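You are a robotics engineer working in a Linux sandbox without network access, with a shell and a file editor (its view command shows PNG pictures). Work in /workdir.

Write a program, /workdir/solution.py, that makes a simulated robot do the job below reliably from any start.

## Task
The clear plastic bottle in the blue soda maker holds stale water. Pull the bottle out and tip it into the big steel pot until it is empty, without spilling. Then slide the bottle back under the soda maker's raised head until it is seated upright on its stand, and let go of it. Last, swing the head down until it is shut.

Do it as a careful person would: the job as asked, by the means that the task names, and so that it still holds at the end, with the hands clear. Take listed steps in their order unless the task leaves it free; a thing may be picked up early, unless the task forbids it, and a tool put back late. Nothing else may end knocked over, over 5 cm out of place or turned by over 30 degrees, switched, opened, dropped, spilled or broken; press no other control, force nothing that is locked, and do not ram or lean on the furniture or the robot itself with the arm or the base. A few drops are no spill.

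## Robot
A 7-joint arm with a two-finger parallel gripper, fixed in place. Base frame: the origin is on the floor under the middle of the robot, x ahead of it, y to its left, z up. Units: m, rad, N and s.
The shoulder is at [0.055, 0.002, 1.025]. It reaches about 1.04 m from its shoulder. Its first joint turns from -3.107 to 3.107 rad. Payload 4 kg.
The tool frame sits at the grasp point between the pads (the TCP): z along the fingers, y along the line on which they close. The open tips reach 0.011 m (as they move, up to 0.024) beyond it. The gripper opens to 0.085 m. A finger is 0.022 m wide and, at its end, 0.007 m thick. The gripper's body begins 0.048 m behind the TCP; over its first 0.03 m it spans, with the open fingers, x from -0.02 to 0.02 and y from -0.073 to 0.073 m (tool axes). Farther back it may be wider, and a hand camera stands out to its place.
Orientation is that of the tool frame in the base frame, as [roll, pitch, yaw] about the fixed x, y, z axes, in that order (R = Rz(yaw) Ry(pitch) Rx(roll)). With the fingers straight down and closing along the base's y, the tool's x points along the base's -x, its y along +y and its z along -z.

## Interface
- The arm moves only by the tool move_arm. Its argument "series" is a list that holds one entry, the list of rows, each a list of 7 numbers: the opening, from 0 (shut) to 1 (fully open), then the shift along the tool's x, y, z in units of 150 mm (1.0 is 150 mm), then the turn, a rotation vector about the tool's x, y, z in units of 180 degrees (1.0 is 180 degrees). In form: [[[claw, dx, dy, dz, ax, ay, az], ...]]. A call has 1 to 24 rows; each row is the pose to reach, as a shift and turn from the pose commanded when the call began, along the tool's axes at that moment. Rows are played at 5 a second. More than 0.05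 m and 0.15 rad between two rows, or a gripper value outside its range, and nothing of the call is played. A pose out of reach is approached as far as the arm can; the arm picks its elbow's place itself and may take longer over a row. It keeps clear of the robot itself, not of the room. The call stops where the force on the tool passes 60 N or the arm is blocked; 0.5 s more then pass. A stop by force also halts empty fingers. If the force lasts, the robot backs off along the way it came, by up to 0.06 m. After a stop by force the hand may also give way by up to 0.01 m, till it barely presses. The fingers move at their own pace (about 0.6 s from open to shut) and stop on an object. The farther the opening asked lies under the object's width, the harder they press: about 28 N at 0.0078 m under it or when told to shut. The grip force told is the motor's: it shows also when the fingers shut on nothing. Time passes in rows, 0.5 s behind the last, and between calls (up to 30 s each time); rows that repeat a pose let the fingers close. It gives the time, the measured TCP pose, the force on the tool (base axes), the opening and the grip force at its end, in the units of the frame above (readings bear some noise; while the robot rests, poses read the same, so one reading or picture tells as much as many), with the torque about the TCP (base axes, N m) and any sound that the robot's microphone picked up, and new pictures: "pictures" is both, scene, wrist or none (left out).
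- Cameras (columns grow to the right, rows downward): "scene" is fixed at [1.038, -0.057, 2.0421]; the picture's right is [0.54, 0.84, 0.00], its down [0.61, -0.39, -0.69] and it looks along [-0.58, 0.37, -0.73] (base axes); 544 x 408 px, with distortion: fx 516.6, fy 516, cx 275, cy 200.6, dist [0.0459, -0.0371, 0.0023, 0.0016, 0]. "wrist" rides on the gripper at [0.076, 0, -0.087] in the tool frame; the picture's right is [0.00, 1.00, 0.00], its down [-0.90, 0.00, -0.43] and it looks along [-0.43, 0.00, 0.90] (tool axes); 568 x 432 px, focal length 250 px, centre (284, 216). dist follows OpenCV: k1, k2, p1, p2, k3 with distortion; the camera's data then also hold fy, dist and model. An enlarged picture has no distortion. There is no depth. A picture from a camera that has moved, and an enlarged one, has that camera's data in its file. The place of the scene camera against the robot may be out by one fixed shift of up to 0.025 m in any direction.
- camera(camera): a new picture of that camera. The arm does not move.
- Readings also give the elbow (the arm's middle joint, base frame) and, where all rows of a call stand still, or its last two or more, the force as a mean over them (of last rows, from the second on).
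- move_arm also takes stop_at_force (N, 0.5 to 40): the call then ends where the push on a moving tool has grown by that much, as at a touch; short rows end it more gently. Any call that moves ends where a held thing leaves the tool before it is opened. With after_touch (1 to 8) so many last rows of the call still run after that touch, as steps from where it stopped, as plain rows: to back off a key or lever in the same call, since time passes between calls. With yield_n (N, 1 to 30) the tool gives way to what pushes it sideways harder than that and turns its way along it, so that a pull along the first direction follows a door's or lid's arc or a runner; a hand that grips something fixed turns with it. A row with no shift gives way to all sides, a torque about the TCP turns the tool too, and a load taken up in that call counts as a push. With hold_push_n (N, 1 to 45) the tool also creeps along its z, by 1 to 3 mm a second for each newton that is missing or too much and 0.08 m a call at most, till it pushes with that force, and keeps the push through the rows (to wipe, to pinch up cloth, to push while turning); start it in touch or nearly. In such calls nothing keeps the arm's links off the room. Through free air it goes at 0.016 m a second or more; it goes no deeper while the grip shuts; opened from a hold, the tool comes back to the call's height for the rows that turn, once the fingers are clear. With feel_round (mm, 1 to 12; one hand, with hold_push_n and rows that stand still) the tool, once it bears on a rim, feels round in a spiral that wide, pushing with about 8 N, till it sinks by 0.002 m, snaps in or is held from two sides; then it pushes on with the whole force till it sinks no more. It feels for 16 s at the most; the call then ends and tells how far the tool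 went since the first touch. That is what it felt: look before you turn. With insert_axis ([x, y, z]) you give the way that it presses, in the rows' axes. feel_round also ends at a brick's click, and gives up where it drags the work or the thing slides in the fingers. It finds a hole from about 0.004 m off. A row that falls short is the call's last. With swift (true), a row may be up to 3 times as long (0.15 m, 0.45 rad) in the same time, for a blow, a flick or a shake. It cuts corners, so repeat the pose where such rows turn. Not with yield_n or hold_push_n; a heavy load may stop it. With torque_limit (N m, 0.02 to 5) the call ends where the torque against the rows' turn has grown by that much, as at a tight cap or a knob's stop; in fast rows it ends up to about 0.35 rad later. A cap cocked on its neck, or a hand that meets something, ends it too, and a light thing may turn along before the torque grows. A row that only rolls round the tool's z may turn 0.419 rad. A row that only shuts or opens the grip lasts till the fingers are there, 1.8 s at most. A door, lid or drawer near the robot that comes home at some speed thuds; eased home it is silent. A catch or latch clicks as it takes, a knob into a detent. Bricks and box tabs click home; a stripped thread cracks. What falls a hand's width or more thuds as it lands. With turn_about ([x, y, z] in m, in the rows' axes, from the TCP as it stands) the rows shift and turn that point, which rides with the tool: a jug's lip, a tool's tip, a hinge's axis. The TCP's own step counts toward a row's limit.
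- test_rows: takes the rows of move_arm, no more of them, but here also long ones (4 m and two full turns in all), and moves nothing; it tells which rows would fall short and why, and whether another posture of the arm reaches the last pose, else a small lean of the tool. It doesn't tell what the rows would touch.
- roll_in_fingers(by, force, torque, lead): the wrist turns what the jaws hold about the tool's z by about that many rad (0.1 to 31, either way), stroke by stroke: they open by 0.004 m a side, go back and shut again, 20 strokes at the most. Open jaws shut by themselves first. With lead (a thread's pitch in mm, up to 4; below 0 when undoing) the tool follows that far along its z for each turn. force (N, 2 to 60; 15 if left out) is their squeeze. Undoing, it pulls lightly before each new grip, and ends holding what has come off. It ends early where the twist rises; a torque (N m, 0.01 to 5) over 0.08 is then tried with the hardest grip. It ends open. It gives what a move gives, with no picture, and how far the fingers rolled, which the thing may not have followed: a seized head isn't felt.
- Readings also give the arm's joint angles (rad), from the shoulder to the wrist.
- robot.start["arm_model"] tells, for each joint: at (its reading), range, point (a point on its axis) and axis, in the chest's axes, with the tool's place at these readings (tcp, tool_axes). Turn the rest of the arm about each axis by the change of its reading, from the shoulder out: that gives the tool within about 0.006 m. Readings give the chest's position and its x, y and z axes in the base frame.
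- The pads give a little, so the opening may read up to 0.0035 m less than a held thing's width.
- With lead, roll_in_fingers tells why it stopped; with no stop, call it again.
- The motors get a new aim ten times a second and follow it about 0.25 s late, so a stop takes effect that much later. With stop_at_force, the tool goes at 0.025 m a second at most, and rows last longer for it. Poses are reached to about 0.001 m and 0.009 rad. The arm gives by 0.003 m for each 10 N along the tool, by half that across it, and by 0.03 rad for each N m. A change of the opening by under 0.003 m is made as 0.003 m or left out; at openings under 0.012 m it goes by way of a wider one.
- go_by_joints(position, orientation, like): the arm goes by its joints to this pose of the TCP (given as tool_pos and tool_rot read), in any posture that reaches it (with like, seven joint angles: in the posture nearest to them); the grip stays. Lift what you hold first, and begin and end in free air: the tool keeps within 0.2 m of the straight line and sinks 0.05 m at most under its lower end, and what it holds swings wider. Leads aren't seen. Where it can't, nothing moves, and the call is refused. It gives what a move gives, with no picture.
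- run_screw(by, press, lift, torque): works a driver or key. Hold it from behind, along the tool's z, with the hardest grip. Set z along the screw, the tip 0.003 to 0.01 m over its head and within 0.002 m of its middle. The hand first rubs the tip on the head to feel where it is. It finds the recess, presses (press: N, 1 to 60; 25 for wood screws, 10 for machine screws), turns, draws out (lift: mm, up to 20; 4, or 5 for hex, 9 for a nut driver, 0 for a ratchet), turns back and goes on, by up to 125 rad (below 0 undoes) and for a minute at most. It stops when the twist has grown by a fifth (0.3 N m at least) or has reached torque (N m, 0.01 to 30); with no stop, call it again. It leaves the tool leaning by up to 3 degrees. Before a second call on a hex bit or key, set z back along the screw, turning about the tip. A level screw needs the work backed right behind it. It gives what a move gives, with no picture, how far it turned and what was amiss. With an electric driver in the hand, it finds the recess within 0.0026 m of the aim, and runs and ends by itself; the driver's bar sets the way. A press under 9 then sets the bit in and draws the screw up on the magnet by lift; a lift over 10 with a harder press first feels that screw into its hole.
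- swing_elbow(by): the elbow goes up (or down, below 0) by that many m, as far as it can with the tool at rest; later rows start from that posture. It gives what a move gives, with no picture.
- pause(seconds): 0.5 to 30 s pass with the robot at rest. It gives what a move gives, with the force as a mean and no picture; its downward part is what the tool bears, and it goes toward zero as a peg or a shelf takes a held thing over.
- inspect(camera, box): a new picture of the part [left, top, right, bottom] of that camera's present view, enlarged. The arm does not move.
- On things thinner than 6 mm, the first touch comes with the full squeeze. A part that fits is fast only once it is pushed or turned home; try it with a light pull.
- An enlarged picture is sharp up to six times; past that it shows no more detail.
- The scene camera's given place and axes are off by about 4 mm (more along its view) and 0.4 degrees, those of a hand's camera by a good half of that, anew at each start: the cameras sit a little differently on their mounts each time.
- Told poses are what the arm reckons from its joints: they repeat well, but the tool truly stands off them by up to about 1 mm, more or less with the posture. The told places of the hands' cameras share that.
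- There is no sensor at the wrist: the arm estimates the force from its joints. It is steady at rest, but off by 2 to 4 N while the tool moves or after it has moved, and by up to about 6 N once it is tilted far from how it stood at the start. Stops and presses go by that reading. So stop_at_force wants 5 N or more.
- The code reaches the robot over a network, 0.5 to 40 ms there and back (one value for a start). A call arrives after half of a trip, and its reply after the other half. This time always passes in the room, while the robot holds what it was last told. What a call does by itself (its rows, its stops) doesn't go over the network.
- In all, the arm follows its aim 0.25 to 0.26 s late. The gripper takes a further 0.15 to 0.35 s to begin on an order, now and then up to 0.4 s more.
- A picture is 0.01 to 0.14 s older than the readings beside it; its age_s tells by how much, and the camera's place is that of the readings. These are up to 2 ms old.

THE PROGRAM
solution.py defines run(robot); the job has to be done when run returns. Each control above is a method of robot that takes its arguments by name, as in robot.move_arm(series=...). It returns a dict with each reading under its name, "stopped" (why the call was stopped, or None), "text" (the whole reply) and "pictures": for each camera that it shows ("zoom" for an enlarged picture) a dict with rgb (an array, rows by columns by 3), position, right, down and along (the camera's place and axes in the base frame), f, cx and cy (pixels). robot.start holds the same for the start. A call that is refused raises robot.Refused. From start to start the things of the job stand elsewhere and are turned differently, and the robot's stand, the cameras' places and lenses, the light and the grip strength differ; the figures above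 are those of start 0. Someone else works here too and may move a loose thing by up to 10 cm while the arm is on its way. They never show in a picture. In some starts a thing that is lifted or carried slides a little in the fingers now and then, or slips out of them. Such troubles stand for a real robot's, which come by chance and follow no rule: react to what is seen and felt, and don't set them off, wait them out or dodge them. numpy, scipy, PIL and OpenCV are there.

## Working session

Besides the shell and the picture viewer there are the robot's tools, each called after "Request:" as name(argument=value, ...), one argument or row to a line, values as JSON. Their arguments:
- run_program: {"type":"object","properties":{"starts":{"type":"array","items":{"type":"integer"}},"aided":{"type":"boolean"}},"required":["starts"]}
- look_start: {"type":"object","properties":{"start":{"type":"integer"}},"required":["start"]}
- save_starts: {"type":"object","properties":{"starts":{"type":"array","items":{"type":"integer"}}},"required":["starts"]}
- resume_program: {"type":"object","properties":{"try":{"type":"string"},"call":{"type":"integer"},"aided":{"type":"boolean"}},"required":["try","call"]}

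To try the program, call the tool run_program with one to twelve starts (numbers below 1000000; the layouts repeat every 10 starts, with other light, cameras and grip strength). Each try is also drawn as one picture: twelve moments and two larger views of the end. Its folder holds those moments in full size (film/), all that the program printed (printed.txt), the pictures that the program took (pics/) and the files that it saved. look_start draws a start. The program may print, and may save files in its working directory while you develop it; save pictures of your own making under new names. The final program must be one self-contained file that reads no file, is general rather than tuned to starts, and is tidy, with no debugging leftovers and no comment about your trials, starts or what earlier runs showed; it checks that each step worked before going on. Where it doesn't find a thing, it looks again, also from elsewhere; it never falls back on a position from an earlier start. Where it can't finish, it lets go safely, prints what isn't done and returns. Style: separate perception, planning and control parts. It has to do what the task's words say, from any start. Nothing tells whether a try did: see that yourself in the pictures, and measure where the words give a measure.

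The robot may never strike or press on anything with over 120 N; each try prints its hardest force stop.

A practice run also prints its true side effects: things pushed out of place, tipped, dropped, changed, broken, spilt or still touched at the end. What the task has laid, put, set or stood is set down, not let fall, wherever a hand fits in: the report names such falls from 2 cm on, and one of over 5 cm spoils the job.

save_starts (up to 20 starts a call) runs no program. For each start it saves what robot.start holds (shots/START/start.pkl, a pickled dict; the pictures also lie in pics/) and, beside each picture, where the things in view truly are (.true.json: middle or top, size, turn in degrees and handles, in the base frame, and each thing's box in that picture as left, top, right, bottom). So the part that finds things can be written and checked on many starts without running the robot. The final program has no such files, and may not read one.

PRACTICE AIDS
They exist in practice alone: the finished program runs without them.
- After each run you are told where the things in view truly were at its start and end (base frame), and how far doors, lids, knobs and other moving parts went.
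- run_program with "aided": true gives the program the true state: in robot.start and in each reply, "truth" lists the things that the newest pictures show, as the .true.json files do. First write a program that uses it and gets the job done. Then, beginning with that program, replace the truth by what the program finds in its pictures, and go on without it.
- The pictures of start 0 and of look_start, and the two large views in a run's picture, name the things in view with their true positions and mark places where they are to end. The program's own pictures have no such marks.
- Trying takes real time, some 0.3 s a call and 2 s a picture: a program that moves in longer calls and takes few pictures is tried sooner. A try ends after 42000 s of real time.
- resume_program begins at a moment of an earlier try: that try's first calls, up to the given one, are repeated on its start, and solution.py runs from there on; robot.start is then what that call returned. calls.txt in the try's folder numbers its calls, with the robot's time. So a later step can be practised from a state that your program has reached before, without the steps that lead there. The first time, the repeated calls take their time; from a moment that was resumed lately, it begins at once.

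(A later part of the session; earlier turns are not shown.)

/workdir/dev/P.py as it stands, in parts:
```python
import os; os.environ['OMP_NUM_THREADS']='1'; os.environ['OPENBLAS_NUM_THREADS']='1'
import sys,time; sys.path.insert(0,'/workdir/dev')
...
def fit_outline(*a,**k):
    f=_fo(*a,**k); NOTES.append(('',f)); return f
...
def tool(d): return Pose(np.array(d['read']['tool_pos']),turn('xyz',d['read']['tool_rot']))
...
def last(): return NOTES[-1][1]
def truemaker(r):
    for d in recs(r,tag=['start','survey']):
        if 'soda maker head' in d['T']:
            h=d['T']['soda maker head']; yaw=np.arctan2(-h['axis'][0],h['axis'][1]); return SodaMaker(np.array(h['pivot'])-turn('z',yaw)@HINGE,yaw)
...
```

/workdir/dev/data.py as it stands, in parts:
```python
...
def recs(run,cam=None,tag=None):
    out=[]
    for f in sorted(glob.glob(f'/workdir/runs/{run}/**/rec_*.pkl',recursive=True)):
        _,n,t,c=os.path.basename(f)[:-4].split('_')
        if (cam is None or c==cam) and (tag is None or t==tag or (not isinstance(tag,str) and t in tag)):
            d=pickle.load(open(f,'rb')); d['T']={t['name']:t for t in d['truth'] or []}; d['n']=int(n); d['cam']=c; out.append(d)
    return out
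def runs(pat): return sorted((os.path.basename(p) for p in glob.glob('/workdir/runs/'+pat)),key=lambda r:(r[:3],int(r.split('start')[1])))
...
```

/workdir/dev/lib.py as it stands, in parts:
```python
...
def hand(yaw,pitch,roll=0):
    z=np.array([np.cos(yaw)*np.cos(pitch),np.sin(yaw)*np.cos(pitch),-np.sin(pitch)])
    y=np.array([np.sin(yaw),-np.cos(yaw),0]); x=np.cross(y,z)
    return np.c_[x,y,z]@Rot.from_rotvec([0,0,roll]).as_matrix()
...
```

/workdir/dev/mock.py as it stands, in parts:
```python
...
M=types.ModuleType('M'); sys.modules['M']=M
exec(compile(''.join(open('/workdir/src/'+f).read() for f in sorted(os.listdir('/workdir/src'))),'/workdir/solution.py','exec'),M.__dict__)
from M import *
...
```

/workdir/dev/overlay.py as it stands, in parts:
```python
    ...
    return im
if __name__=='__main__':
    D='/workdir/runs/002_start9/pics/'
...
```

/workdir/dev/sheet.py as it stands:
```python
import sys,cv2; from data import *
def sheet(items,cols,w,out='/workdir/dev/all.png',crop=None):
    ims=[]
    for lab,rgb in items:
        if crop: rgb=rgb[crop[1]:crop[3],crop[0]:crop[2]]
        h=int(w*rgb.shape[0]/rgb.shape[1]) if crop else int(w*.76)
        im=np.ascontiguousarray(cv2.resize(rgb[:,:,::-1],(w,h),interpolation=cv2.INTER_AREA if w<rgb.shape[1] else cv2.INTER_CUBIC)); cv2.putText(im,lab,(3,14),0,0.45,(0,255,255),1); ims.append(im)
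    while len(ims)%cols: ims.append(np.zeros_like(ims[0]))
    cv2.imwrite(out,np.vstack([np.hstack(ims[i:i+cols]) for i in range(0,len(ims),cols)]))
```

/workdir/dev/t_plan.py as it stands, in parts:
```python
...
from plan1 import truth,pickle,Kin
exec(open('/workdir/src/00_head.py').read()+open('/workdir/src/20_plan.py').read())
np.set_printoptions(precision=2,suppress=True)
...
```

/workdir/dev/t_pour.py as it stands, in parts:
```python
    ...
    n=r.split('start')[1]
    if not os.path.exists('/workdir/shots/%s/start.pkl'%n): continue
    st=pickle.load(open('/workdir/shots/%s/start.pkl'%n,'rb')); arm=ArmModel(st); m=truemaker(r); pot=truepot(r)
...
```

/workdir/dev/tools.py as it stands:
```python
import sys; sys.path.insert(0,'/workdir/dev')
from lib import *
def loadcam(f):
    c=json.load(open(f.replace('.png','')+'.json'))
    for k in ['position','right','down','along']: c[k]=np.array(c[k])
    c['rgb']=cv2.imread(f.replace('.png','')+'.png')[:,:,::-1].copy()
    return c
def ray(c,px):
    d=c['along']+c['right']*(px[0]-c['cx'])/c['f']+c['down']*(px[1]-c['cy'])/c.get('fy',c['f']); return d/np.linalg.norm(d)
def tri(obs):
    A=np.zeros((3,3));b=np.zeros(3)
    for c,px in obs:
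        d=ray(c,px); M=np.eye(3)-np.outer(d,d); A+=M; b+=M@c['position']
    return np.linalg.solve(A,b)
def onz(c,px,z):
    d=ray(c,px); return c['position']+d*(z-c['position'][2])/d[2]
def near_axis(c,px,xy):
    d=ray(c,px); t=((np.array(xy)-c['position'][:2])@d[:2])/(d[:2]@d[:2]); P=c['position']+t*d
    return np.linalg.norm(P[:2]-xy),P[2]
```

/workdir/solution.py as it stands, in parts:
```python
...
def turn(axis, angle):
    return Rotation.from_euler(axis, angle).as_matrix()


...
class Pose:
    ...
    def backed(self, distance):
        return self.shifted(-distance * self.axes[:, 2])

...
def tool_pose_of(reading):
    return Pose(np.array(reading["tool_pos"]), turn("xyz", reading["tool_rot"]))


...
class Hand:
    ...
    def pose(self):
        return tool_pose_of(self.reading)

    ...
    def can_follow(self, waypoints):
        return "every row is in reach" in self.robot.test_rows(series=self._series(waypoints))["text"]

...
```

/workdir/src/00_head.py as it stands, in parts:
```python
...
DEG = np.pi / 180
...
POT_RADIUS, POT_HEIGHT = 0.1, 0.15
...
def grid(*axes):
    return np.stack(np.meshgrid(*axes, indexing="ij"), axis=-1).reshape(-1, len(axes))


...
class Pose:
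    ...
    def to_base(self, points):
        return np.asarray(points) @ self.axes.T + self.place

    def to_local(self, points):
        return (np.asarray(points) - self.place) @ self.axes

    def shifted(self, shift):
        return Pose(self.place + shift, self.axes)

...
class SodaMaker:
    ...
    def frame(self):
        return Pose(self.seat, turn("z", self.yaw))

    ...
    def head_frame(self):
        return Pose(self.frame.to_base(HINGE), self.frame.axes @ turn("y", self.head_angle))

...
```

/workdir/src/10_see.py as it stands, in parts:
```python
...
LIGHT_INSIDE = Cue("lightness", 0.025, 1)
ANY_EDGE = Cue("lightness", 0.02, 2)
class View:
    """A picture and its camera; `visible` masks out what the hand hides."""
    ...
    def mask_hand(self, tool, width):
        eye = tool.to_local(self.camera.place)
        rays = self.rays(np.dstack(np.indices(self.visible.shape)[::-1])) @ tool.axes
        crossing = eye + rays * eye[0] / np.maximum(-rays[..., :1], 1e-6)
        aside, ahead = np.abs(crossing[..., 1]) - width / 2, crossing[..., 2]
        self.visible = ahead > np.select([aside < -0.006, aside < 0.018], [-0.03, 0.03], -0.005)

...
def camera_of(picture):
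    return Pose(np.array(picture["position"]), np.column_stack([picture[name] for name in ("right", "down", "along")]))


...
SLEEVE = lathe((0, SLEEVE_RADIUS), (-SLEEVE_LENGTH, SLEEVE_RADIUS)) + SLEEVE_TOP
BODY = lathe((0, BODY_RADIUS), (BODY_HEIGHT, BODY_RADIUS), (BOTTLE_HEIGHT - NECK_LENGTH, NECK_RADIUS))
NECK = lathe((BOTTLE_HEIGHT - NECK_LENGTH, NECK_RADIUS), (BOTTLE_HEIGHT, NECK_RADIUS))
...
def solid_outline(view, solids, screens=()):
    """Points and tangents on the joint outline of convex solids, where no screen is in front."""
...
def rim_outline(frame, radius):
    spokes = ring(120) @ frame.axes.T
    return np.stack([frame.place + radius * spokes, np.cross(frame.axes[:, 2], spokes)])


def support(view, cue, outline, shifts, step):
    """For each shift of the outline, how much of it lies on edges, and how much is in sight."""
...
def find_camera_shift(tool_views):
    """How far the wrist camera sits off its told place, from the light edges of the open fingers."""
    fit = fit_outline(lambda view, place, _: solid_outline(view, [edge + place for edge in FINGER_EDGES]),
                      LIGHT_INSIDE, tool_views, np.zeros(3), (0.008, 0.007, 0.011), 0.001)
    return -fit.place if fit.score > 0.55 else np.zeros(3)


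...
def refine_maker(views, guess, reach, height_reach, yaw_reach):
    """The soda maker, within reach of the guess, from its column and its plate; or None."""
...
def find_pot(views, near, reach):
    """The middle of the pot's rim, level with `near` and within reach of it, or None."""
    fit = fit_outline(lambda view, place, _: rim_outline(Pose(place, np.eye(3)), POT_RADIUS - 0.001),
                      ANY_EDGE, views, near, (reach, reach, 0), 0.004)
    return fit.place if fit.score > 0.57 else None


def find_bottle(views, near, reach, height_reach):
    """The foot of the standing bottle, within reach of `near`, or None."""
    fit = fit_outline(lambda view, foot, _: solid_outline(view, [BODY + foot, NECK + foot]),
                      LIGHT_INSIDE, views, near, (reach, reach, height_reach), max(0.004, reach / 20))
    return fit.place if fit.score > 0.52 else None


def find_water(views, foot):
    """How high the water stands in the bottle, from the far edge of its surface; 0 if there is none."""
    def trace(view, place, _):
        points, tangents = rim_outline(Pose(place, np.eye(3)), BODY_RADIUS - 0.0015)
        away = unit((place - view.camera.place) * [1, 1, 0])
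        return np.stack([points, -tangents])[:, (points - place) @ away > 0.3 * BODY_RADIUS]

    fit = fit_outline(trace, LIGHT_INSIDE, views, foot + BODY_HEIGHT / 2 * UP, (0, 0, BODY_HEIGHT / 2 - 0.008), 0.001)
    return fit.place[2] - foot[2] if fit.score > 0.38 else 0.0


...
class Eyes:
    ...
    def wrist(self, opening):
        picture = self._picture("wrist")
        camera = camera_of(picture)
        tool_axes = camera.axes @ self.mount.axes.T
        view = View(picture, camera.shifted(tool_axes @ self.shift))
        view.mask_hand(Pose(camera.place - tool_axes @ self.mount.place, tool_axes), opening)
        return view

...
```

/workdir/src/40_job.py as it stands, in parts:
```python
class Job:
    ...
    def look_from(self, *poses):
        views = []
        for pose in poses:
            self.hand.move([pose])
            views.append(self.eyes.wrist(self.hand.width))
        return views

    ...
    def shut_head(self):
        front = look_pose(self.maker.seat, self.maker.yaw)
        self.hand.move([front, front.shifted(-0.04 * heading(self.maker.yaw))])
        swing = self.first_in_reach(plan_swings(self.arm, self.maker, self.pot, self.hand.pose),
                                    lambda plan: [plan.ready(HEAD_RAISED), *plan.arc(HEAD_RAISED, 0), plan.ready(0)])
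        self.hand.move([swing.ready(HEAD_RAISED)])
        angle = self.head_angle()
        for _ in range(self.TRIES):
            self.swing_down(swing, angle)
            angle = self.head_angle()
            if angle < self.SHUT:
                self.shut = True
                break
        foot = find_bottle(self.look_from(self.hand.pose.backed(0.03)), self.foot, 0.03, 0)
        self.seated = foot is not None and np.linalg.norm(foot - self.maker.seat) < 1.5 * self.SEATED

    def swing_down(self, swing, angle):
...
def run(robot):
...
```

View /workdir/dev/m211.png

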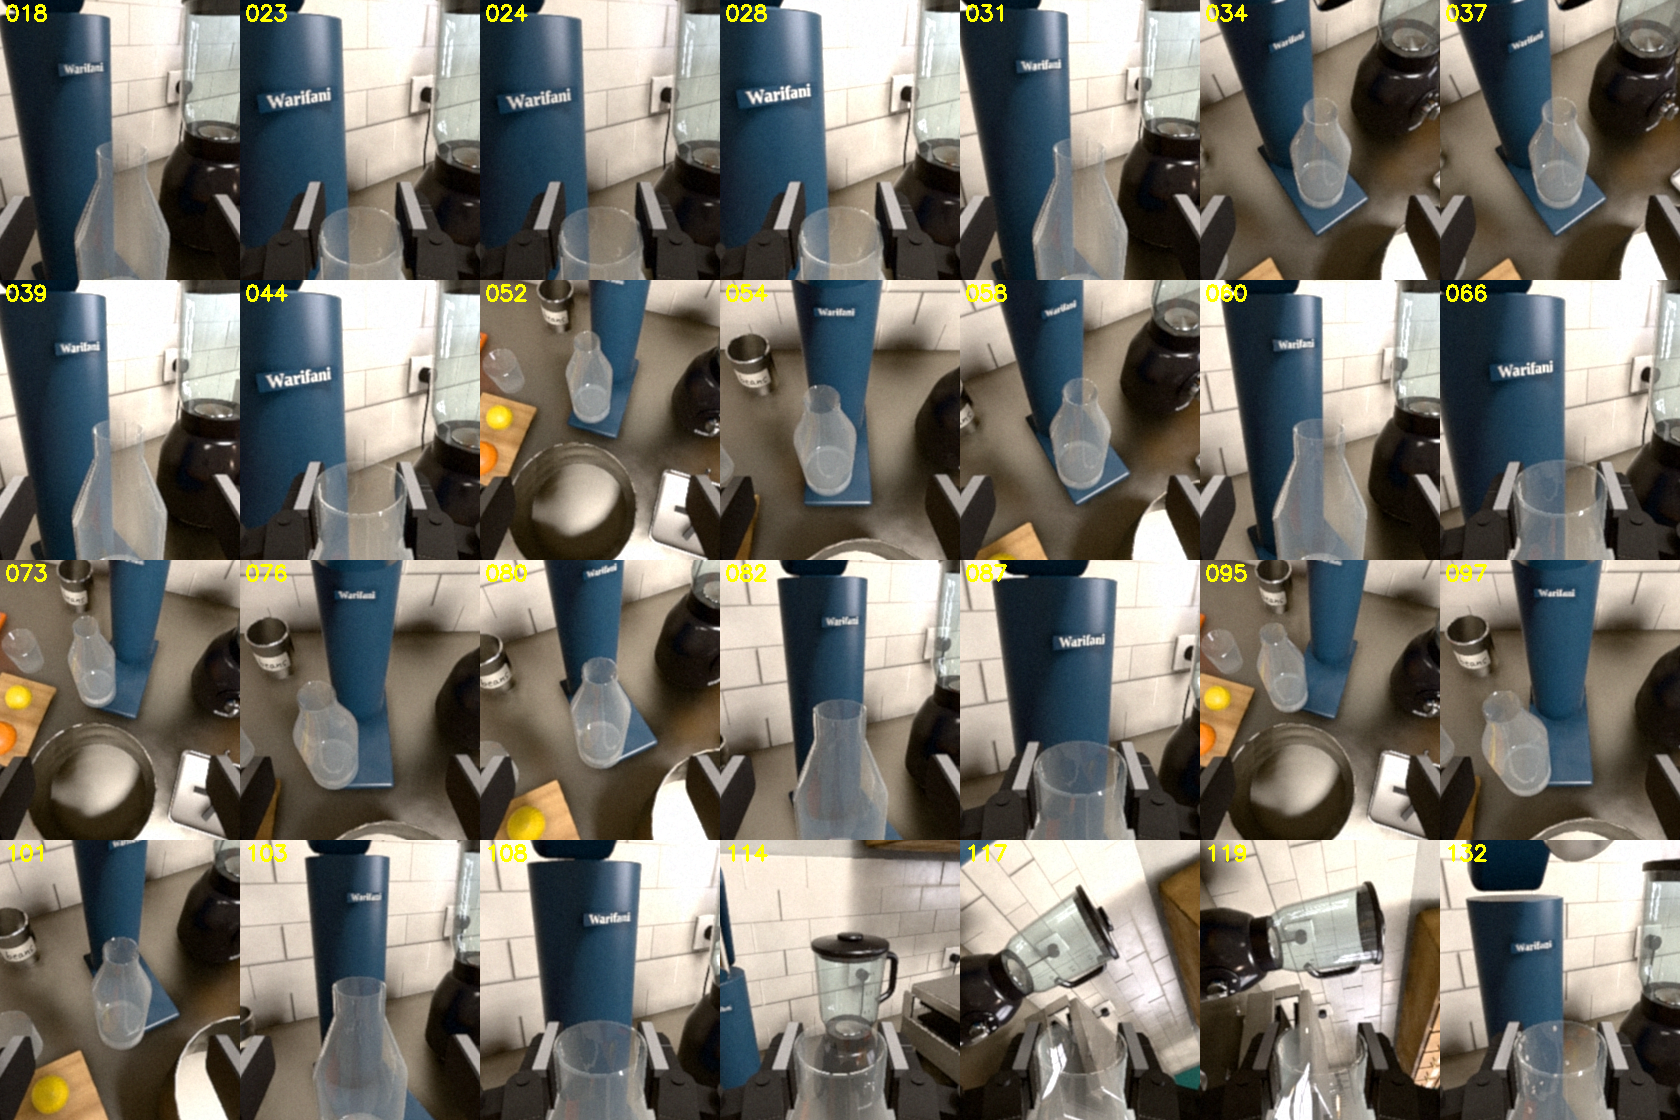

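```bash
cd /workdir/dev; cat > t_final.py <<'E'
from P import *
from tools import loadcam
import glob,json
def load(run):
    fs=sorted(glob.glob(f'/workdir/runs/{run}/pics/*wrist.png')); P=[loadcam(f) for f in fs]
    return P
MOUNT=Pose(np.array([0.076,0,-0.087]),np.column_stack([[0,1,0],[-.9,0,-.43],[-.43,0,.9]]))
d=recs('006_start10','wrist','start')[0]; c=camera_of(d['pic']); t=tool(d); MOUNT=Pose(t.to_local(c.place),t.axes.T@c.axes)
def W(p,sh,w):
    c=camera_of(p); ax=c.axes@MOUNT.axes.T; v=View(p,c.shifted(ax@sh)); v.mask_hand(Pose(c.place-ax@MOUNT.place,ax),w); return v
def toolof(p):
    c=camera_of(p); ax=c.axes@MOUNT.axes.T; return Pose(c.place-ax@MOUNT.place,ax)
if __name__=='__main__':
  for r in runs('0*'):
    if r[:3]<'007' or r=='008_start32': continue
    P=load(r); sh=find_camera_shift([View(p,MOUNT) for p in (P[0],P[2])])
    m=truemaker('005_start%s'%(r[-1] if r[-1]!='9' else '19'))
    vs=[W(p,sh,.085) for p in P[-5:-3]]
    k=refine_maker(vs,m,.045,.045,15*DEG)
    f=k and find_bottle(vs,k.seat,.05,.03)
    if f is None: print(r,'??'); continue
    s0=last().score
    k=refine_maker(vs,replace(k,seat=np.r_[k.seat[:2],f[2]]),.009,0,3*DEG)
    sleeve=replace(k,head_angle=0).head_frame.to_base(SLEEVE)
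    e=[s0*100]
    for vs in ([W(P[-1],sh,.034)],[W(P[-2],sh,.034)],[W(p,sh,.034) for p in P[-2:]]):
        find_bottle(vs,f,.03,0); e+=[np.linalg.norm(last().place-f)*1e3,last().score*100]
        g=fit_outline(lambda view,foot,_:solid_outline(view,[BODY+foot,NECK+foot],[sleeve]),LIGHT_INSIDE,vs,f,(.03,.03,0),.004); e+=[np.linalg.norm(g.place-f)*1e3,g.score*100]
    print('%-14s'%r,' '.join('%5.1f'%x for x in e),flush=True)
E
timeout 560 python t_final.py
```

```text
Traceback (most recent call last):
  File "/workdir/dev/t_final.py", line 16, in <module>
    P=load(r); sh=find_camera_shift([View(p,MOUNT) for p in (P[0],P[2])])
                                                             ~^^^
IndexError: list index out of range
```

```bash
cd /workdir/dev; for r in ../runs/00[7-9]* ../runs/010*; do echo -n "$(basename $r):$(ls $r/pics 2>/dev/null| wc -l) "; done; echo; python - <<'E'
import re
s=open('t_final.py').read()
s=s.replace("P=[loadcam(f) for f in fs]\n","P=[loadcam(f) for f in fs] if run[:3]>='011' else [d['pic'] for d in recs(run,'wrist')]\n")
open('t_final.py','w').write(s)
E
timeout 560 python t_final.py
```

```text
007_start10:0 007_start18:0 007_start21:0 007_start22:0 008_start20:0 008_start23:0 008_start24:0 008_start25:0 008_start26:0 008_start27:0 008_start29:0 008_start31:0 008_start32:0 008_start38:0 009_start30:46 009_start32:46 009_start33:54 009_start34:92 009_start35:46 009_start36:46 009_start37:46 009_start42:64 009_start46:46 009_start52:58 010_start25:48 010_start27:52 010_start29:46 010_start31:52 
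007_start10     73.1   4.1  67.4   4.3  85.3   4.1  67.0   4.2  85.4   4.1  69.5   4.4  89.2
007_start18     74.1   1.4  66.1   1.1  83.9   2.8  63.8   1.4  85.1   2.1  67.0   1.1  88.9
007_start21     78.6   1.1  66.7   0.0  85.3   0.5  68.0   0.5  85.5   0.5  69.7   0.5  90.0
007_start22     71.2   2.8  63.0   2.5  83.5   2.3  63.4   2.9  83.9   2.9  65.1   2.7  87.7
008_start20     72.6   2.1  61.6   3.4  86.3   2.2  62.5   2.7  86.8   2.1  64.1   2.9  91.2
008_start23     72.8   1.5  64.1   1.0  84.3   1.5  66.8   1.1  84.5   1.5  67.8   1.0  89.0
008_start24     80.2   1.1  65.1   0.7  85.2   1.5  64.9   1.1  85.6   1.5  67.2   1.0  89.9
008_start25     81.9   1.8  63.0   2.1  85.6   1.8  62.9   1.8  85.1   1.8  65.1   2.1  89.0
008_start26     79.2   2.4  63.7   1.7  85.3   2.4  64.3   2.0  85.5   2.4  66.2   1.7  89.9
008_start27     74.9   2.5  63.7   2.1  82.5   1.4  64.3   2.1  84.3   1.8  66.1   2.1  88.3
008_start29     67.0   0.5  61.6   0.7  85.5   0.5  62.3   0.5  85.6   0.5  64.1   0.5  89.9
008_start31     75.8   2.8  67.3   3.3  84.2   2.9  67.6   3.4  85.0   3.3  69.7   3.3  89.2
008_start38     76.1   1.4  66.1   1.4  83.6   1.8  65.2   1.4  84.7   1.4  67.8   1.4  88.6
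009_start30     73.4   2.1  64.6   3.2  83.6   1.6  63.9   2.9  83.8   1.8  66.2   2.9  88.1
009_start32     81.0   3.4  67.9   3.4  84.6   2.7  67.7   2.7  84.9   3.2  70.1   2.9  88.8
009_start33     74.5   1.0  68.3   1.1  84.4   1.1  69.3   1.0  84.9   1.0  71.1   1.0  89.2
009_start34     74.9   1.6  58.0   1.8  83.0   2.2  58.9   1.8  83.5   1.6  60.4   1.8  87.7
009_start35     81.1   1.8  63.0   2.5  84.9   1.8  62.7   2.1  85.8   1.8  65.0   2.1  89.5
009_start36     84.5   0.7  64.0   1.1  85.1   1.8  61.5   1.6  85.0   1.8  64.9   1.1  89.4
009_start37     77.4   1.6  58.7   1.8  82.2   2.1  60.6   2.5  81.8   2.0  61.5   1.8  86.0
009_start42     78.6   2.7  57.2   1.8  83.7   2.0  59.2   1.6  84.1   2.3  60.0   1.8  88.4
009_start46     82.2   2.0  67.3   2.8  84.7   1.8  64.9   2.3  84.2   2.3  68.1   2.3  88.6
009_start52     73.4   1.5  64.4   1.6  83.6   1.6  66.1   2.0  84.4   1.0  67.4   2.0  88.4
010_start25     82.5   2.0  62.1   2.1  84.7   2.5  59.2   1.8  84.8   2.1  62.3   1.6  89.0
010_start27     90.8   0.5  61.0   0.5  80.7   0.0  63.2   0.5  80.8   0.0  64.2   0.5  84.9
010_start29     89.0   1.6  58.8   0.5  85.3   0.5  61.0   0.5  83.7   1.0  61.8   0.5  88.5
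010_start31     78.7   2.8  68.8   2.8  84.9   2.3  68.9   2.2  85.3   2.3  71.1   2.3  89.7
011_start100    70.5   2.3  50.3   1.6  85.4   2.9  51.0   1.5  85.6   2.8  52.3   1.5  90.0
011_start211    74.0   2.2  65.1   2.0  83.1   2.2  67.7   1.0  84.8   2.2  68.7   1.5  88.1
011_start322    80.1   0.7  59.8   0.7  85.4   1.1  58.7   0.7  86.0   1.1  61.3   0.7  90.3
011_start433    77.6   0.7  64.8   1.8  85.8   1.4  63.0   1.4  85.5   0.7  66.1   1.4  90.2
011_start544    78.5   2.8  63.5   1.1  84.2   3.3  65.5   1.8  85.0   3.3  66.6   1.6  89.4
011_start655    81.6   2.1  66.4   2.0  85.3   1.6  63.5   2.0  85.7   2.5  67.2   2.0  90.0
011_start766    79.8   4.9  61.7   3.7  85.7   4.3  60.9   3.4  85.4   4.3  63.2   3.4  89.8
011_start877    77.1   1.1  69.7   1.4  84.6   0.5  69.3   1.1  84.5   0.5  71.8   1.4  88.9
011_start988    77.2   2.1  63.0   1.5  84.8   2.2  63.6   2.1  85.0   1.6  65.3   1.5  89.3
011_start1099   67.7   1.6  58.5   1.0  86.6   1.1  59.1   1.1  86.5   1.5  60.3   0.7  90.9
011_start2342   76.9   2.8  64.7   2.7  83.2   2.5  62.8   2.2  83.9   2.3  65.7   2.2  87.8
011_start5674   76.2   1.8  67.2   1.8  85.2   1.6  66.9   1.6  85.2   1.8  69.2   1.6  89.7
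```

```bash
cd /workdir; python - <<'E'
s=open('src/10_see.py').read()
old=s[s.index('def find_bottle('):s.index('def find_water(')]
new='''def find_bottle(views, near, reach, height_reach, screens=()):
    """The foot of the standing bottle, within reach of `near`, or None."""
    fit = fit_outline(lambda view, foot, _: solid_outline(view, [BODY + foot, NECK + foot], screens),
                      LIGHT_INSIDE, views, near, (reach, reach, height_reach), max(0.004, reach / 20))
    return fit.place if fit.score > 0.52 else None


'''
open('src/10_see.py','w').write(s.replace(old,new))
s=open('src/40_job.py').read()
old='''        foot = find_bottle(self.look_from(self.hand.pose.backed(0.03)), self.foot, 0.03, 0)
        self.seated = foot is not None and np.linalg.norm(foot - self.maker.seat) < 1.5 * self.SEATED
'''
new='''        self.seated = self.bottle_is_still_seated(angle)

    def bottle_is_still_seated(self, head_angle):
        """Looks as the hand draws back; the lowered sleeve hides the bottle's neck."""
        sleeve = replace(self.maker, head_angle=head_angle).head_frame.to_base(SLEEVE)
        for _ in range(self.TRIES):
            foot = find_bottle(self.look_from(self.hand.pose.backed(0.03)), self.foot, 0.03, 0, [sleeve])
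            if foot is not None:
                return np.linalg.norm(foot - self.maker.seat) < 1.5 * self.SEATED
        return False
'''
assert old in s
open('src/40_job.py','w').write(s.replace(old,new))
E
cat > dev/replay.py <<'E'
"""replays a finished run's pictures through the current sources; lists every fit's score"""
import os; os.environ['OPENBLAS_NUM_THREADS']='1'
import sys,types,pickle,glob,re,collections,numpy as np
from tools import loadcam
M=types.ModuleType('M'); sys.modules['M']=M
exec(compile(''.join(open('/workdir/src/'+f).read() for f in sorted(os.listdir('/workdir/src'))),'/workdir/solution.py','exec'),M.__dict__)
from M import *
SC=collections.defaultdict(list); _f=M.fit_outline
def fo(*a,**k):
    f=_f(*a,**k); SC[sys._getframe(1).f_code.co_name+'<'+sys._getframe(2).f_code.co_name].append(round(f.score,2)); return f
M.fit_outline=fo
class Rob:
    class Refused(Exception): pass
    def __init__(s,run):
        n=run.split('start')[1]; s.fs=sorted(glob.glob(f'/workdir/runs/{run}/pics/*.png'))
        s.start=pickle.load(open('/workdir/shots/%s/start.pkl'%n[-1],'rb'))
        c0=camera_of(s.start['pictures']['wrist']); t0=tool_pose_of(s.start); s.mount=Pose(t0.to_local(c0.place),t0.axes.T@c0.axes)
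        s.start['pictures']=dict(scene=loadcam(s.fs.pop(0)),wrist=loadcam(s.fs.pop(0))); s.sync(s.start['pictures']['wrist']); s.w=.085; s.start.update(s.rep())
    def sync(s,p):
        c=camera_of(p); ax=Rotation.from_matrix(c.axes@s.mount.axes.T).as_matrix(); s.p=Pose(c.place-ax@s.mount.place,ax)
    def rep(s,stopped=None): return dict(tool_pos=s.p.place,tool_rot=Rotation.from_matrix(s.p.axes).as_euler('xyz'),gripper_width=s.w,stopped=stopped)
    def camera(s,camera):
        f=s.fs.pop(0); assert camera in f,(camera,f); p=loadcam(f)
        if camera=='wrist': s.sync(p)
        return dict(pictures={camera:p})
    def pause(s,seconds): return s.rep()
    def test_rows(s,series): return dict(text='every row is in reach')
    def go_by_joints(s,position,orientation,like): s.p=Pose(np.array(position),turn('xyz',orientation)); return s.rep()
    def move_arm(s,series,stop_at_force=None):
        r=series[0][-1]; p0=s.p; s.p=Pose(p0.to_base(np.array(r[1:4])*.15),p0.axes@Rotation.from_rotvec(np.array(r[4:])*np.pi).as_matrix())
        if r[0]>0: s.w=r[0]*.085
        elif s.w>.08: s.w=.038
        elif abs(s.w-.034)<1e-4: s.w=.01
        return s.rep()
for run in sys.argv[1:]:
    SC.clear(); print('==',run); M.run(Rob(run)); print('  ','; '.join('%s %s'%(k.replace('find_',''),v) for k,v in SC.items()),flush=True)
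E
cd dev; timeout 560 python replay.py 011_start{322,433,544,655,766,877,988,1099,2342,5674}
```

```text
== 011_start322
Looking again: the arm was stopped (out of reach).
Giving up: the arm was stopped (out of reach).
Not done: seating it, shutting the head.
   refine_maker<maker [0.55, 0.66]; camera_shift<calibrate [0.85]; refine_maker<survey [0.68]; bottle<survey [0.92]; refine_maker<take_heights_from [0.68, 0.53]; pot<survey [0.73, 0.71]; bottle<examine_bottle [0.77]; water<examine_bottle [0.63]; pot<follow_pot [0.7, 0.7]; slip<bottle_is_held_well [0.55, 0.52, 0.48, 0.47]; pot<tip [0.71]; slip<set_down [0.54, 0.51]
== 011_start433
Looking again: the arm was stopped (out of reach).
Giving up: the arm was stopped (out of reach).
Not done: seating it, shutting the head.
   refine_maker<maker [0.64, 0.71]; camera_shift<calibrate [0.83]; refine_maker<survey [0.67]; bottle<survey [0.93]; refine_maker<take_heights_from [0.67, 0.52]; pot<survey [0.77, 0.78]; bottle<examine_bottle [0.78]; water<examine_bottle [0.61]; pot<follow_pot [0.78, 0.79]; slip<bottle_is_held_well [0.53, 0.53, 0.51, 0.51]; pot<tip [0.8]; slip<set_down [0.52, 0.51]
== 011_start544
Giving up: the arm was stopped (out of reach).
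Done.
   refine_maker<maker [0.65, 0.64]; camera_shift<calibrate [0.71]; refine_maker<survey [0.66]; bottle<survey [0.89]; refine_maker<take_heights_from [0.66, 0.45, 0.46]; pot<survey [0.79, 0.72]; bottle<examine_bottle [0.8, 0.79]; water<examine_bottle [0.63, 0.03]; pot<follow_pot [0.74, 0.75]; slip<bottle_is_held_well [0.56, 0.56, 0.61, 0.61]; pot<tip [0.8]; slip<set_down [0.61, 0.61]; head_angle<head_angle [0.65, 0.57]
== 011_start655
Giving up: the arm was stopped (out of reach).
Done.
   refine_maker<maker [0.42, 0.77]; camera_shift<calibrate [0.85]; refine_maker<survey [0.76]; bottle<survey [0.92]; refine_maker<take_heights_from [0.76, 0.59, 0.6]; pot<survey [0.75, 0.72]; bottle<examine_bottle [0.81, 0.82]; water<examine_bottle [0.63, 0.0]; pot<follow_pot [0.8, 0.85]; slip<bottle_is_held_well [0.62, 0.58, 0.47, 0.43]; pot<tip [0.76]; slip<set_down [0.58, 0.55]; head_angle<head_angle [0.68, 0.65]
== 011_start766
Looking again: the arm was stopped (out of reach).
Giving up: the arm was stopped (out of reach).
Not done: seating it, shutting the head.
   refine_maker<maker [0.72, 0.72]; camera_shift<calibrate [0.89]; refine_maker<survey [0.7]; bottle<survey [0.93]; refine_maker<take_heights_from [0.69, 0.53]; pot<survey [0.74, 0.73]; bottle<examine_bottle [0.79]; water<examine_bottle [0.55]; pot<follow_pot [0.74, 0.75]; slip<bottle_is_held_well [0.57, 0.57, 0.61, 0.6]; pot<tip [0.76]; slip<set_down [0.43, 0.6]
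== 011_start877
The bottle has slipped in the fingers.
Looking again: the arm was stopped (out of reach).
Giving up: the arm was stopped (out of reach).
Not done: emptying the bottle, seating it, shutting the head.
   refine_maker<maker [0.5, 0.67]; camera_shift<calibrate [0.83]; refine_maker<survey [0.69]; bottle<survey [0.92]; refine_maker<take_heights_from [0.69, 0.48]; pot<survey [0.79, 0.6]; bottle<examine_bottle [0.77]; water<examine_bottle [0.64]; pot<follow_pot [0.86]; slip<bottle_is_held_well [0.16, 0.65]; slip<set_down [0.16, 0.63]
== 011_start988
Giving up: the arm was stopped (out of reach).
Done.
   refine_maker<maker [0.55, 0.74]; camera_shift<calibrate [0.91]; refine_maker<survey [0.69]; bottle<survey [0.93]; refine_maker<take_heights_from [0.69, 0.51, 0.49]; pot<survey [0.59, 0.61]; bottle<examine_bottle [0.75, 0.77]; water<examine_bottle [0.58, 0.01]; pot<follow_pot [0.84, 0.79]; slip<bottle_is_held_well [0.62, 0.59, 0.51, 0.5]; pot<tip [0.76]; slip<set_down [0.53, 0.49]; head_angle<head_angle [0.68, 0.65]
== 011_start1099
Looking again: the arm was stopped (out of reach).
Giving up: the arm was stopped (out of reach).
Not done: seating it, shutting the head.
   refine_maker<maker [0.45, 0.66]; camera_shift<calibrate [0.84]; refine_maker<survey [0.68]; bottle<survey [0.92]; refine_maker<take_heights_from [0.68, 0.46]; pot<survey [0.82, 0.64]; bottle<examine_bottle [0.74]; water<examine_bottle [0.47]; pot<follow_pot [0.88, 0.79]; slip<bottle_is_held_well [0.52, 0.52, 0.48, 0.49]; pot<tip [0.8]; slip<set_down [0.55, 0.55]
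== 011_start2342
Giving up: the arm was stopped (out of reach).
Done.
   refine_maker<maker [0.56, 0.72]; camera_shift<calibrate [0.84]; refine_maker<survey [0.69]; bottle<survey [0.92]; refine_maker<take_heights_from [0.68, 0.51, 0.51]; pot<survey [0.74, 0.53]; bottle<examine_bottle [0.71, 0.77]; water<examine_bottle [0.63, 0.03]; slip<bottle_is_held_well [0.51, 0.5, 0.45, 0.45]; pot<tip [0.72]; slip<set_down [0.52, 0.52]; head_angle<head_angle [0.69, 0.7]
== 011_start5674
Giving up: the arm was stopped (out of reach).
Done.
   refine_maker<maker [0.54, 0.67]; camera_shift<calibrate [0.78]; refine_maker<survey [0.71]; bottle<survey [0.89]; refine_maker<take_heights_from [0.71, 0.54, 0.52]; pot<survey [0.76, 0.64]; bottle<examine_bottle [0.77, 0.76]; water<examine_bottle [0.63, 0.04]; pot<follow_pot [0.85, 0.85]; slip<bottle_is_held_well [0.51, 0.51, 0.61, 0.59]; pot<tip [0.79]; slip<set_down [0.62, 0.61]; head_angle<head_angle [0.71, 0.69]/workdir/solution.py:683: UserWarning: Gimbal lock detected. Setting third angle to zero since it is not possible to uniquely determine all angles.
  self.reading = self.robot.move_arm(series=self._series(rows), **options)
/workdir/solution.py:705: UserWarning: Gimbal lock detected. Setting third angle to zero since it is not possible to uniquely determine all angles.
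  self.reading = self.robot.move_arm(series=self._series([self.pose] * 2))
```

```bash
cd /workdir/dev; ls ../runs/011_start988/pics/*.png | xargs -n1 basename | tr '\n' ' '; python - <<'E'
import cv2,glob,numpy as np
out=[]
for r in ('988','2342'):
    fs=sorted(glob.glob(f'../runs/011_start{r}/pics/*.png'))[6:9]
    out.append(np.hstack([cv2.resize(cv2.imread(f),(568,432)) for f in fs]))
cv2.imwrite('m988.png',np.vstack(out))
E
cat t_pot.py
```

```text
000_scene.png 000_wrist.png 001_scene.png 005_scene.png 006_wrist.png 007_wrist.png 009_wrist.png 012_wrist.png 013_scene.png 016_wrist.png 018_wrist.png 019_scene.png 024_wrist.png 026_scene.png 029_wrist.png 032_wrist.png 034_wrist.png 049_wrist.png 055_wrist.png 057_wrist.png 062_wrist.png 073_wrist.png 075_wrist.png from P import *
E=[]
for r in RUNS:
    m=truemaker(r); sh=shift(r); e=[]; R={d['tag']:d for d in recs(r,'wrist')}; D={k:V(d,sh) for k,d in R.items()}; pot=truepot(r)
    t=time.time()
    L=lambda p,q:[np.linalg.norm(p-q)*1e3,last().score*100]
    near=m.frame.to_base([-.22,0,.135])
    find_pot([D['survey'],D['front']],near,.3); e+=L(last().place,pot)
    for ks in (['side'],['t60'],['t80'],['t60','t80'],['t140b']):
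        find_pot([D[k] for k in ks],pot+[.003,.001,.001],.12); e+=L(last().place,pot)
    for d in recs(r,'scene',['ready','high','t60']): find_pot([V(d)],pot,.13); e+=L(last().place,pot)
    E.append(e); print('%-8s'%r[4:],' | '.join('%5.1f %3.0f'%tuple(x) for x in np.reshape(e,(-1,2))),'%.1f'%(time.time()-t))
```

View /workdir/dev/m988.png

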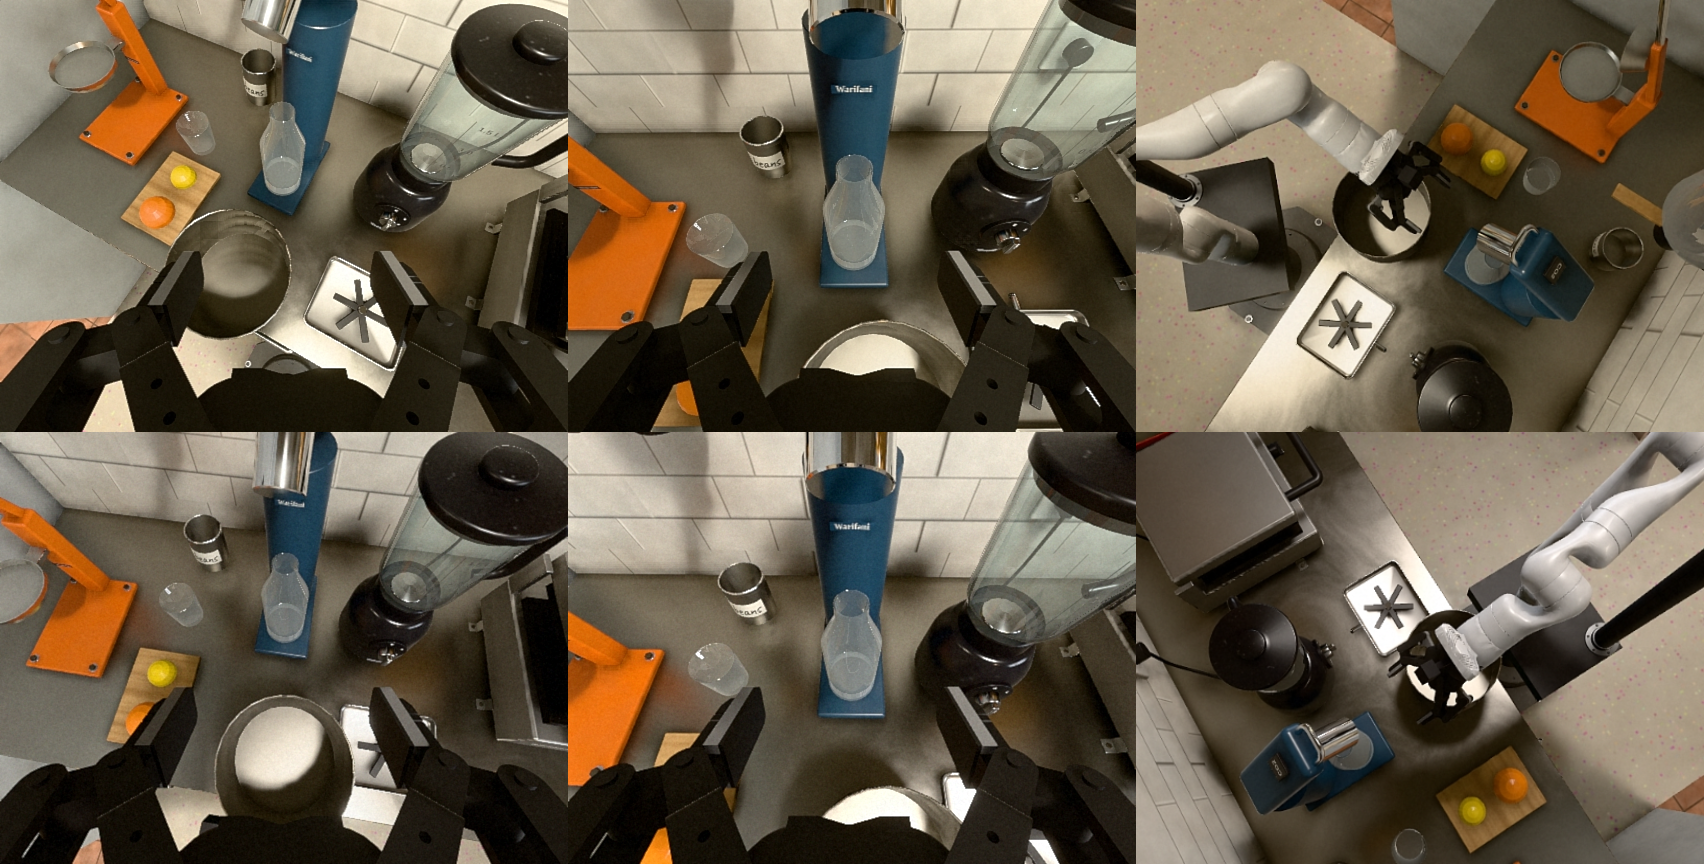

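```bash
cd /workdir/dev; cat > t_pot2.py <<'E'
from t_final import *
def tr(view,place,_): return rim_outline(Pose(place,np.eye(3)),POT_RADIUS-.001)
def falses(vs,near,true,reach=.35):
    sh=grid(np.arange(-reach,reach,.004),np.arange(-reach,reach,.004),[0]); s=sum(support(v,ANY_EDGE,tr(v,near,0),sh,.004) for v in vs); sc=s[0]/(s[1]+12)
    d=np.linalg.norm(near+sh-true,axis=1); ct=sc[d<.012].max(); sc2=np.where(d>.03,sc,-1); b=sc2.argmax()
    f=fit_outline(tr,ANY_EDGE,vs,near+sh[b],(.006,.006,0),.002); return ct,sc2[b],f.score,d[b]
part=int(sys.argv[1])
for r in [r for r in runs('0*') if r[:3]>='007' and r[:3]!='010'][part::2]:
    P=load(r); sh=find_camera_shift([View(p,MOUNT) for p in (P[0],P[2])]); ref='005_start%s'%(r[-1] if r[-1]!='9' else '19')
    m=truemaker(ref); vs=[W(p,sh,.085) for p in P[3:5]]
    k=refine_maker(vs,m,.045,.045,15*DEG); f=find_bottle(vs,k.seat,.05,.03); k=refine_maker(vs,replace(k,seat=np.r_[k.seat[:2],f[2]]),.009,0,3*DEG)
    near=k.frame.to_base([-.2,0,.135]); find_pot(vs,near,.35); p=last()
    g=fit_outline(tr,ANY_EDGE,vs,p.place,(.006,.006,.008),.002)
    print('%-14s true %.2f  freez %.2f dz %+.0f z %.4f | coarse true %.2f false %.2f | false fine %.2f at %.2f'%(r,p.score,g.score,(g.place-p.place)[2]*1e3,near[2],*falses(vs,near,p.place)),flush=True)
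E
(timeout 560 python t_pot2.py 0 > a.txt & timeout 560 python t_pot2.py 1 > b.txt; wait); cat a.txt b.txt | sort -k3; rm a.txt b.txt
```

```text
011_start988   true 0.58  freez 0.73 dz -10 z 1.0505 | coarse true 0.56 false 0.37 | false fine 0.41 at 0.20
007_start18    true 0.63  freez 0.74 dz -12 z 1.0495 | coarse true 0.56 false 0.41 | false fine 0.45 at 0.20
011_start211   true 0.66  freez 0.68 dz -3 z 1.0534 | coarse true 0.58 false 0.40 | false fine 0.44 at 0.20
007_start21    true 0.68  freez 0.73 dz -11 z 1.0525 | coarse true 0.60 false 0.44 | false fine 0.47 at 0.20
008_start38    true 0.70  freez 0.75 dz -10 z 1.0507 | coarse true 0.61 false 0.38 | false fine 0.43 at 0.20
008_start31    true 0.71  freez 0.77 dz -10 z 1.0489 | coarse true 0.63 false 0.43 | false fine 0.47 at 0.20
008_start32    true 0.72  freez 0.76 dz -12 z 1.0520 | coarse true 0.67 false 0.28 | false fine 0.29 at 0.07
011_start766   true 0.73  freez 0.74 dz -4 z 1.0527 | coarse true 0.67 false 0.44 | false fine 0.49 at 0.03
009_start42    true 0.73  freez 0.75 dz -12 z 1.0518 | coarse true 0.65 false 0.30 | false fine 0.31 at 0.03
009_start32    true 0.73  freez 0.76 dz -10 z 1.0520 | coarse true 0.66 false 0.27 | false fine 0.29 at 0.07
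009_start37    true 0.73  freez 0.82 dz -11 z 1.0524 | coarse true 0.70 false 0.36 | false fine 0.40 at 0.33
011_start2342  true 0.74  freez 0.74 dz -1 z 1.0521 | coarse true 0.63 false 0.28 | false fine 0.30 at 0.06
007_start22    true 0.74  freez 0.78 dz -10 z 1.0503 | coarse true 0.69 false 0.28 | false fine 0.29 at 0.07
011_start322   true 0.74  freez 0.78 dz -10 z 1.0505 | coarse true 0.68 false 0.28 | false fine 0.27 at 0.16
009_start46    true 0.74  freez 0.79 dz -10 z 1.0515 | coarse true 0.68 false 0.44 | false fine 0.49 at 0.03
008_start23    true 0.74  freez 0.83 dz -12 z 1.0503 | coarse true 0.65 false 0.33 | false fine 0.35 at 0.03
011_start655   true 0.75  freez 0.76 dz -2 z 1.0528 | coarse true 0.66 false 0.38 | false fine 0.41 at 0.03
009_start52    true 0.75  freez 0.77 dz -8 z 1.0503 | coarse true 0.67 false 0.29 | false fine 0.30 at 0.07
011_start5674  true 0.75  freez 0.82 dz -10 z 1.0531 | coarse true 0.66 false 0.33 | false fine 0.37 at 0.32
009_start33    true 0.75  freez 0.84 dz -12 z 1.0509 | coarse true 0.65 false 0.32 | false fine 0.34 at 0.03
011_start100   true 0.76  freez 0.77 dz -3 z 1.0514 | coarse true 0.66 false 0.35 | false fine 0.41 at 0.29
009_start30    true 0.77  freez 0.79 dz -8 z 1.0505 | coarse true 0.67 false 0.33 | false fine 0.34 at 0.09
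008_start26    true 0.77  freez 0.80 dz -8 z 1.0499 | coarse true 0.71 false 0.39 | false fine 0.52 at 0.03
009_start36    true 0.77  freez 0.81 dz -12 z 1.0510 | coarse true 0.71 false 0.41 | false fine 0.51 at 0.03
009_start34    true 0.77  freez 0.81 dz -6 z 1.0526 | coarse true 0.66 false 0.34 | false fine 0.40 at 0.28
011_start433   true 0.77  freez 0.85 dz -12 z 1.0495 | coarse true 0.68 false 0.35 | false fine 0.38 at 0.03
008_start27    true 0.78  freez 0.81 dz -7 z 1.0514 | coarse true 0.69 false 0.32 | false fine 0.36 at 0.39
011_start877   true 0.78  freez 0.82 dz -8 z 1.0515 | coarse true 0.74 false 0.34 | false fine 0.38 at 0.33
008_start29    true 0.79  freez 0.81 dz -12 z 1.0520 | coarse true 0.69 false 0.33 | false fine 0.39 at 0.19
011_start544   true 0.79  freez 0.81 dz -4 z 1.0516 | coarse true 0.68 false 0.33 | false fine 0.37 at 0.33
007_start10    true 0.79  freez 0.82 dz -12 z 1.0475 | coarse true 0.72 false 0.32 | false fine 0.33 at 0.09
008_start24    true 0.79  freez 0.82 dz -9 z 1.0524 | coarse true 0.68 false 0.34 | false fine 0.42 at 0.28
008_start25    true 0.80  freez 0.80 dz +0 z 1.0514 | coarse true 0.73 false 0.38 | false fine 0.39 at 0.03
008_start20    true 0.80  freez 0.81 dz -3 z 1.0487 | coarse true 0.70 false 0.34 | false fine 0.35 at 0.09
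009_start35    true 0.81  freez 0.85 dz -12 z 1.0504 | coarse true 0.75 false 0.37 | false fine 0.46 at 0.03
011_start1099  true 0.82  freez 0.84 dz -3 z 1.0514 | coarse true 0.72 false 0.34 | false fine 0.38 at 0.19
```

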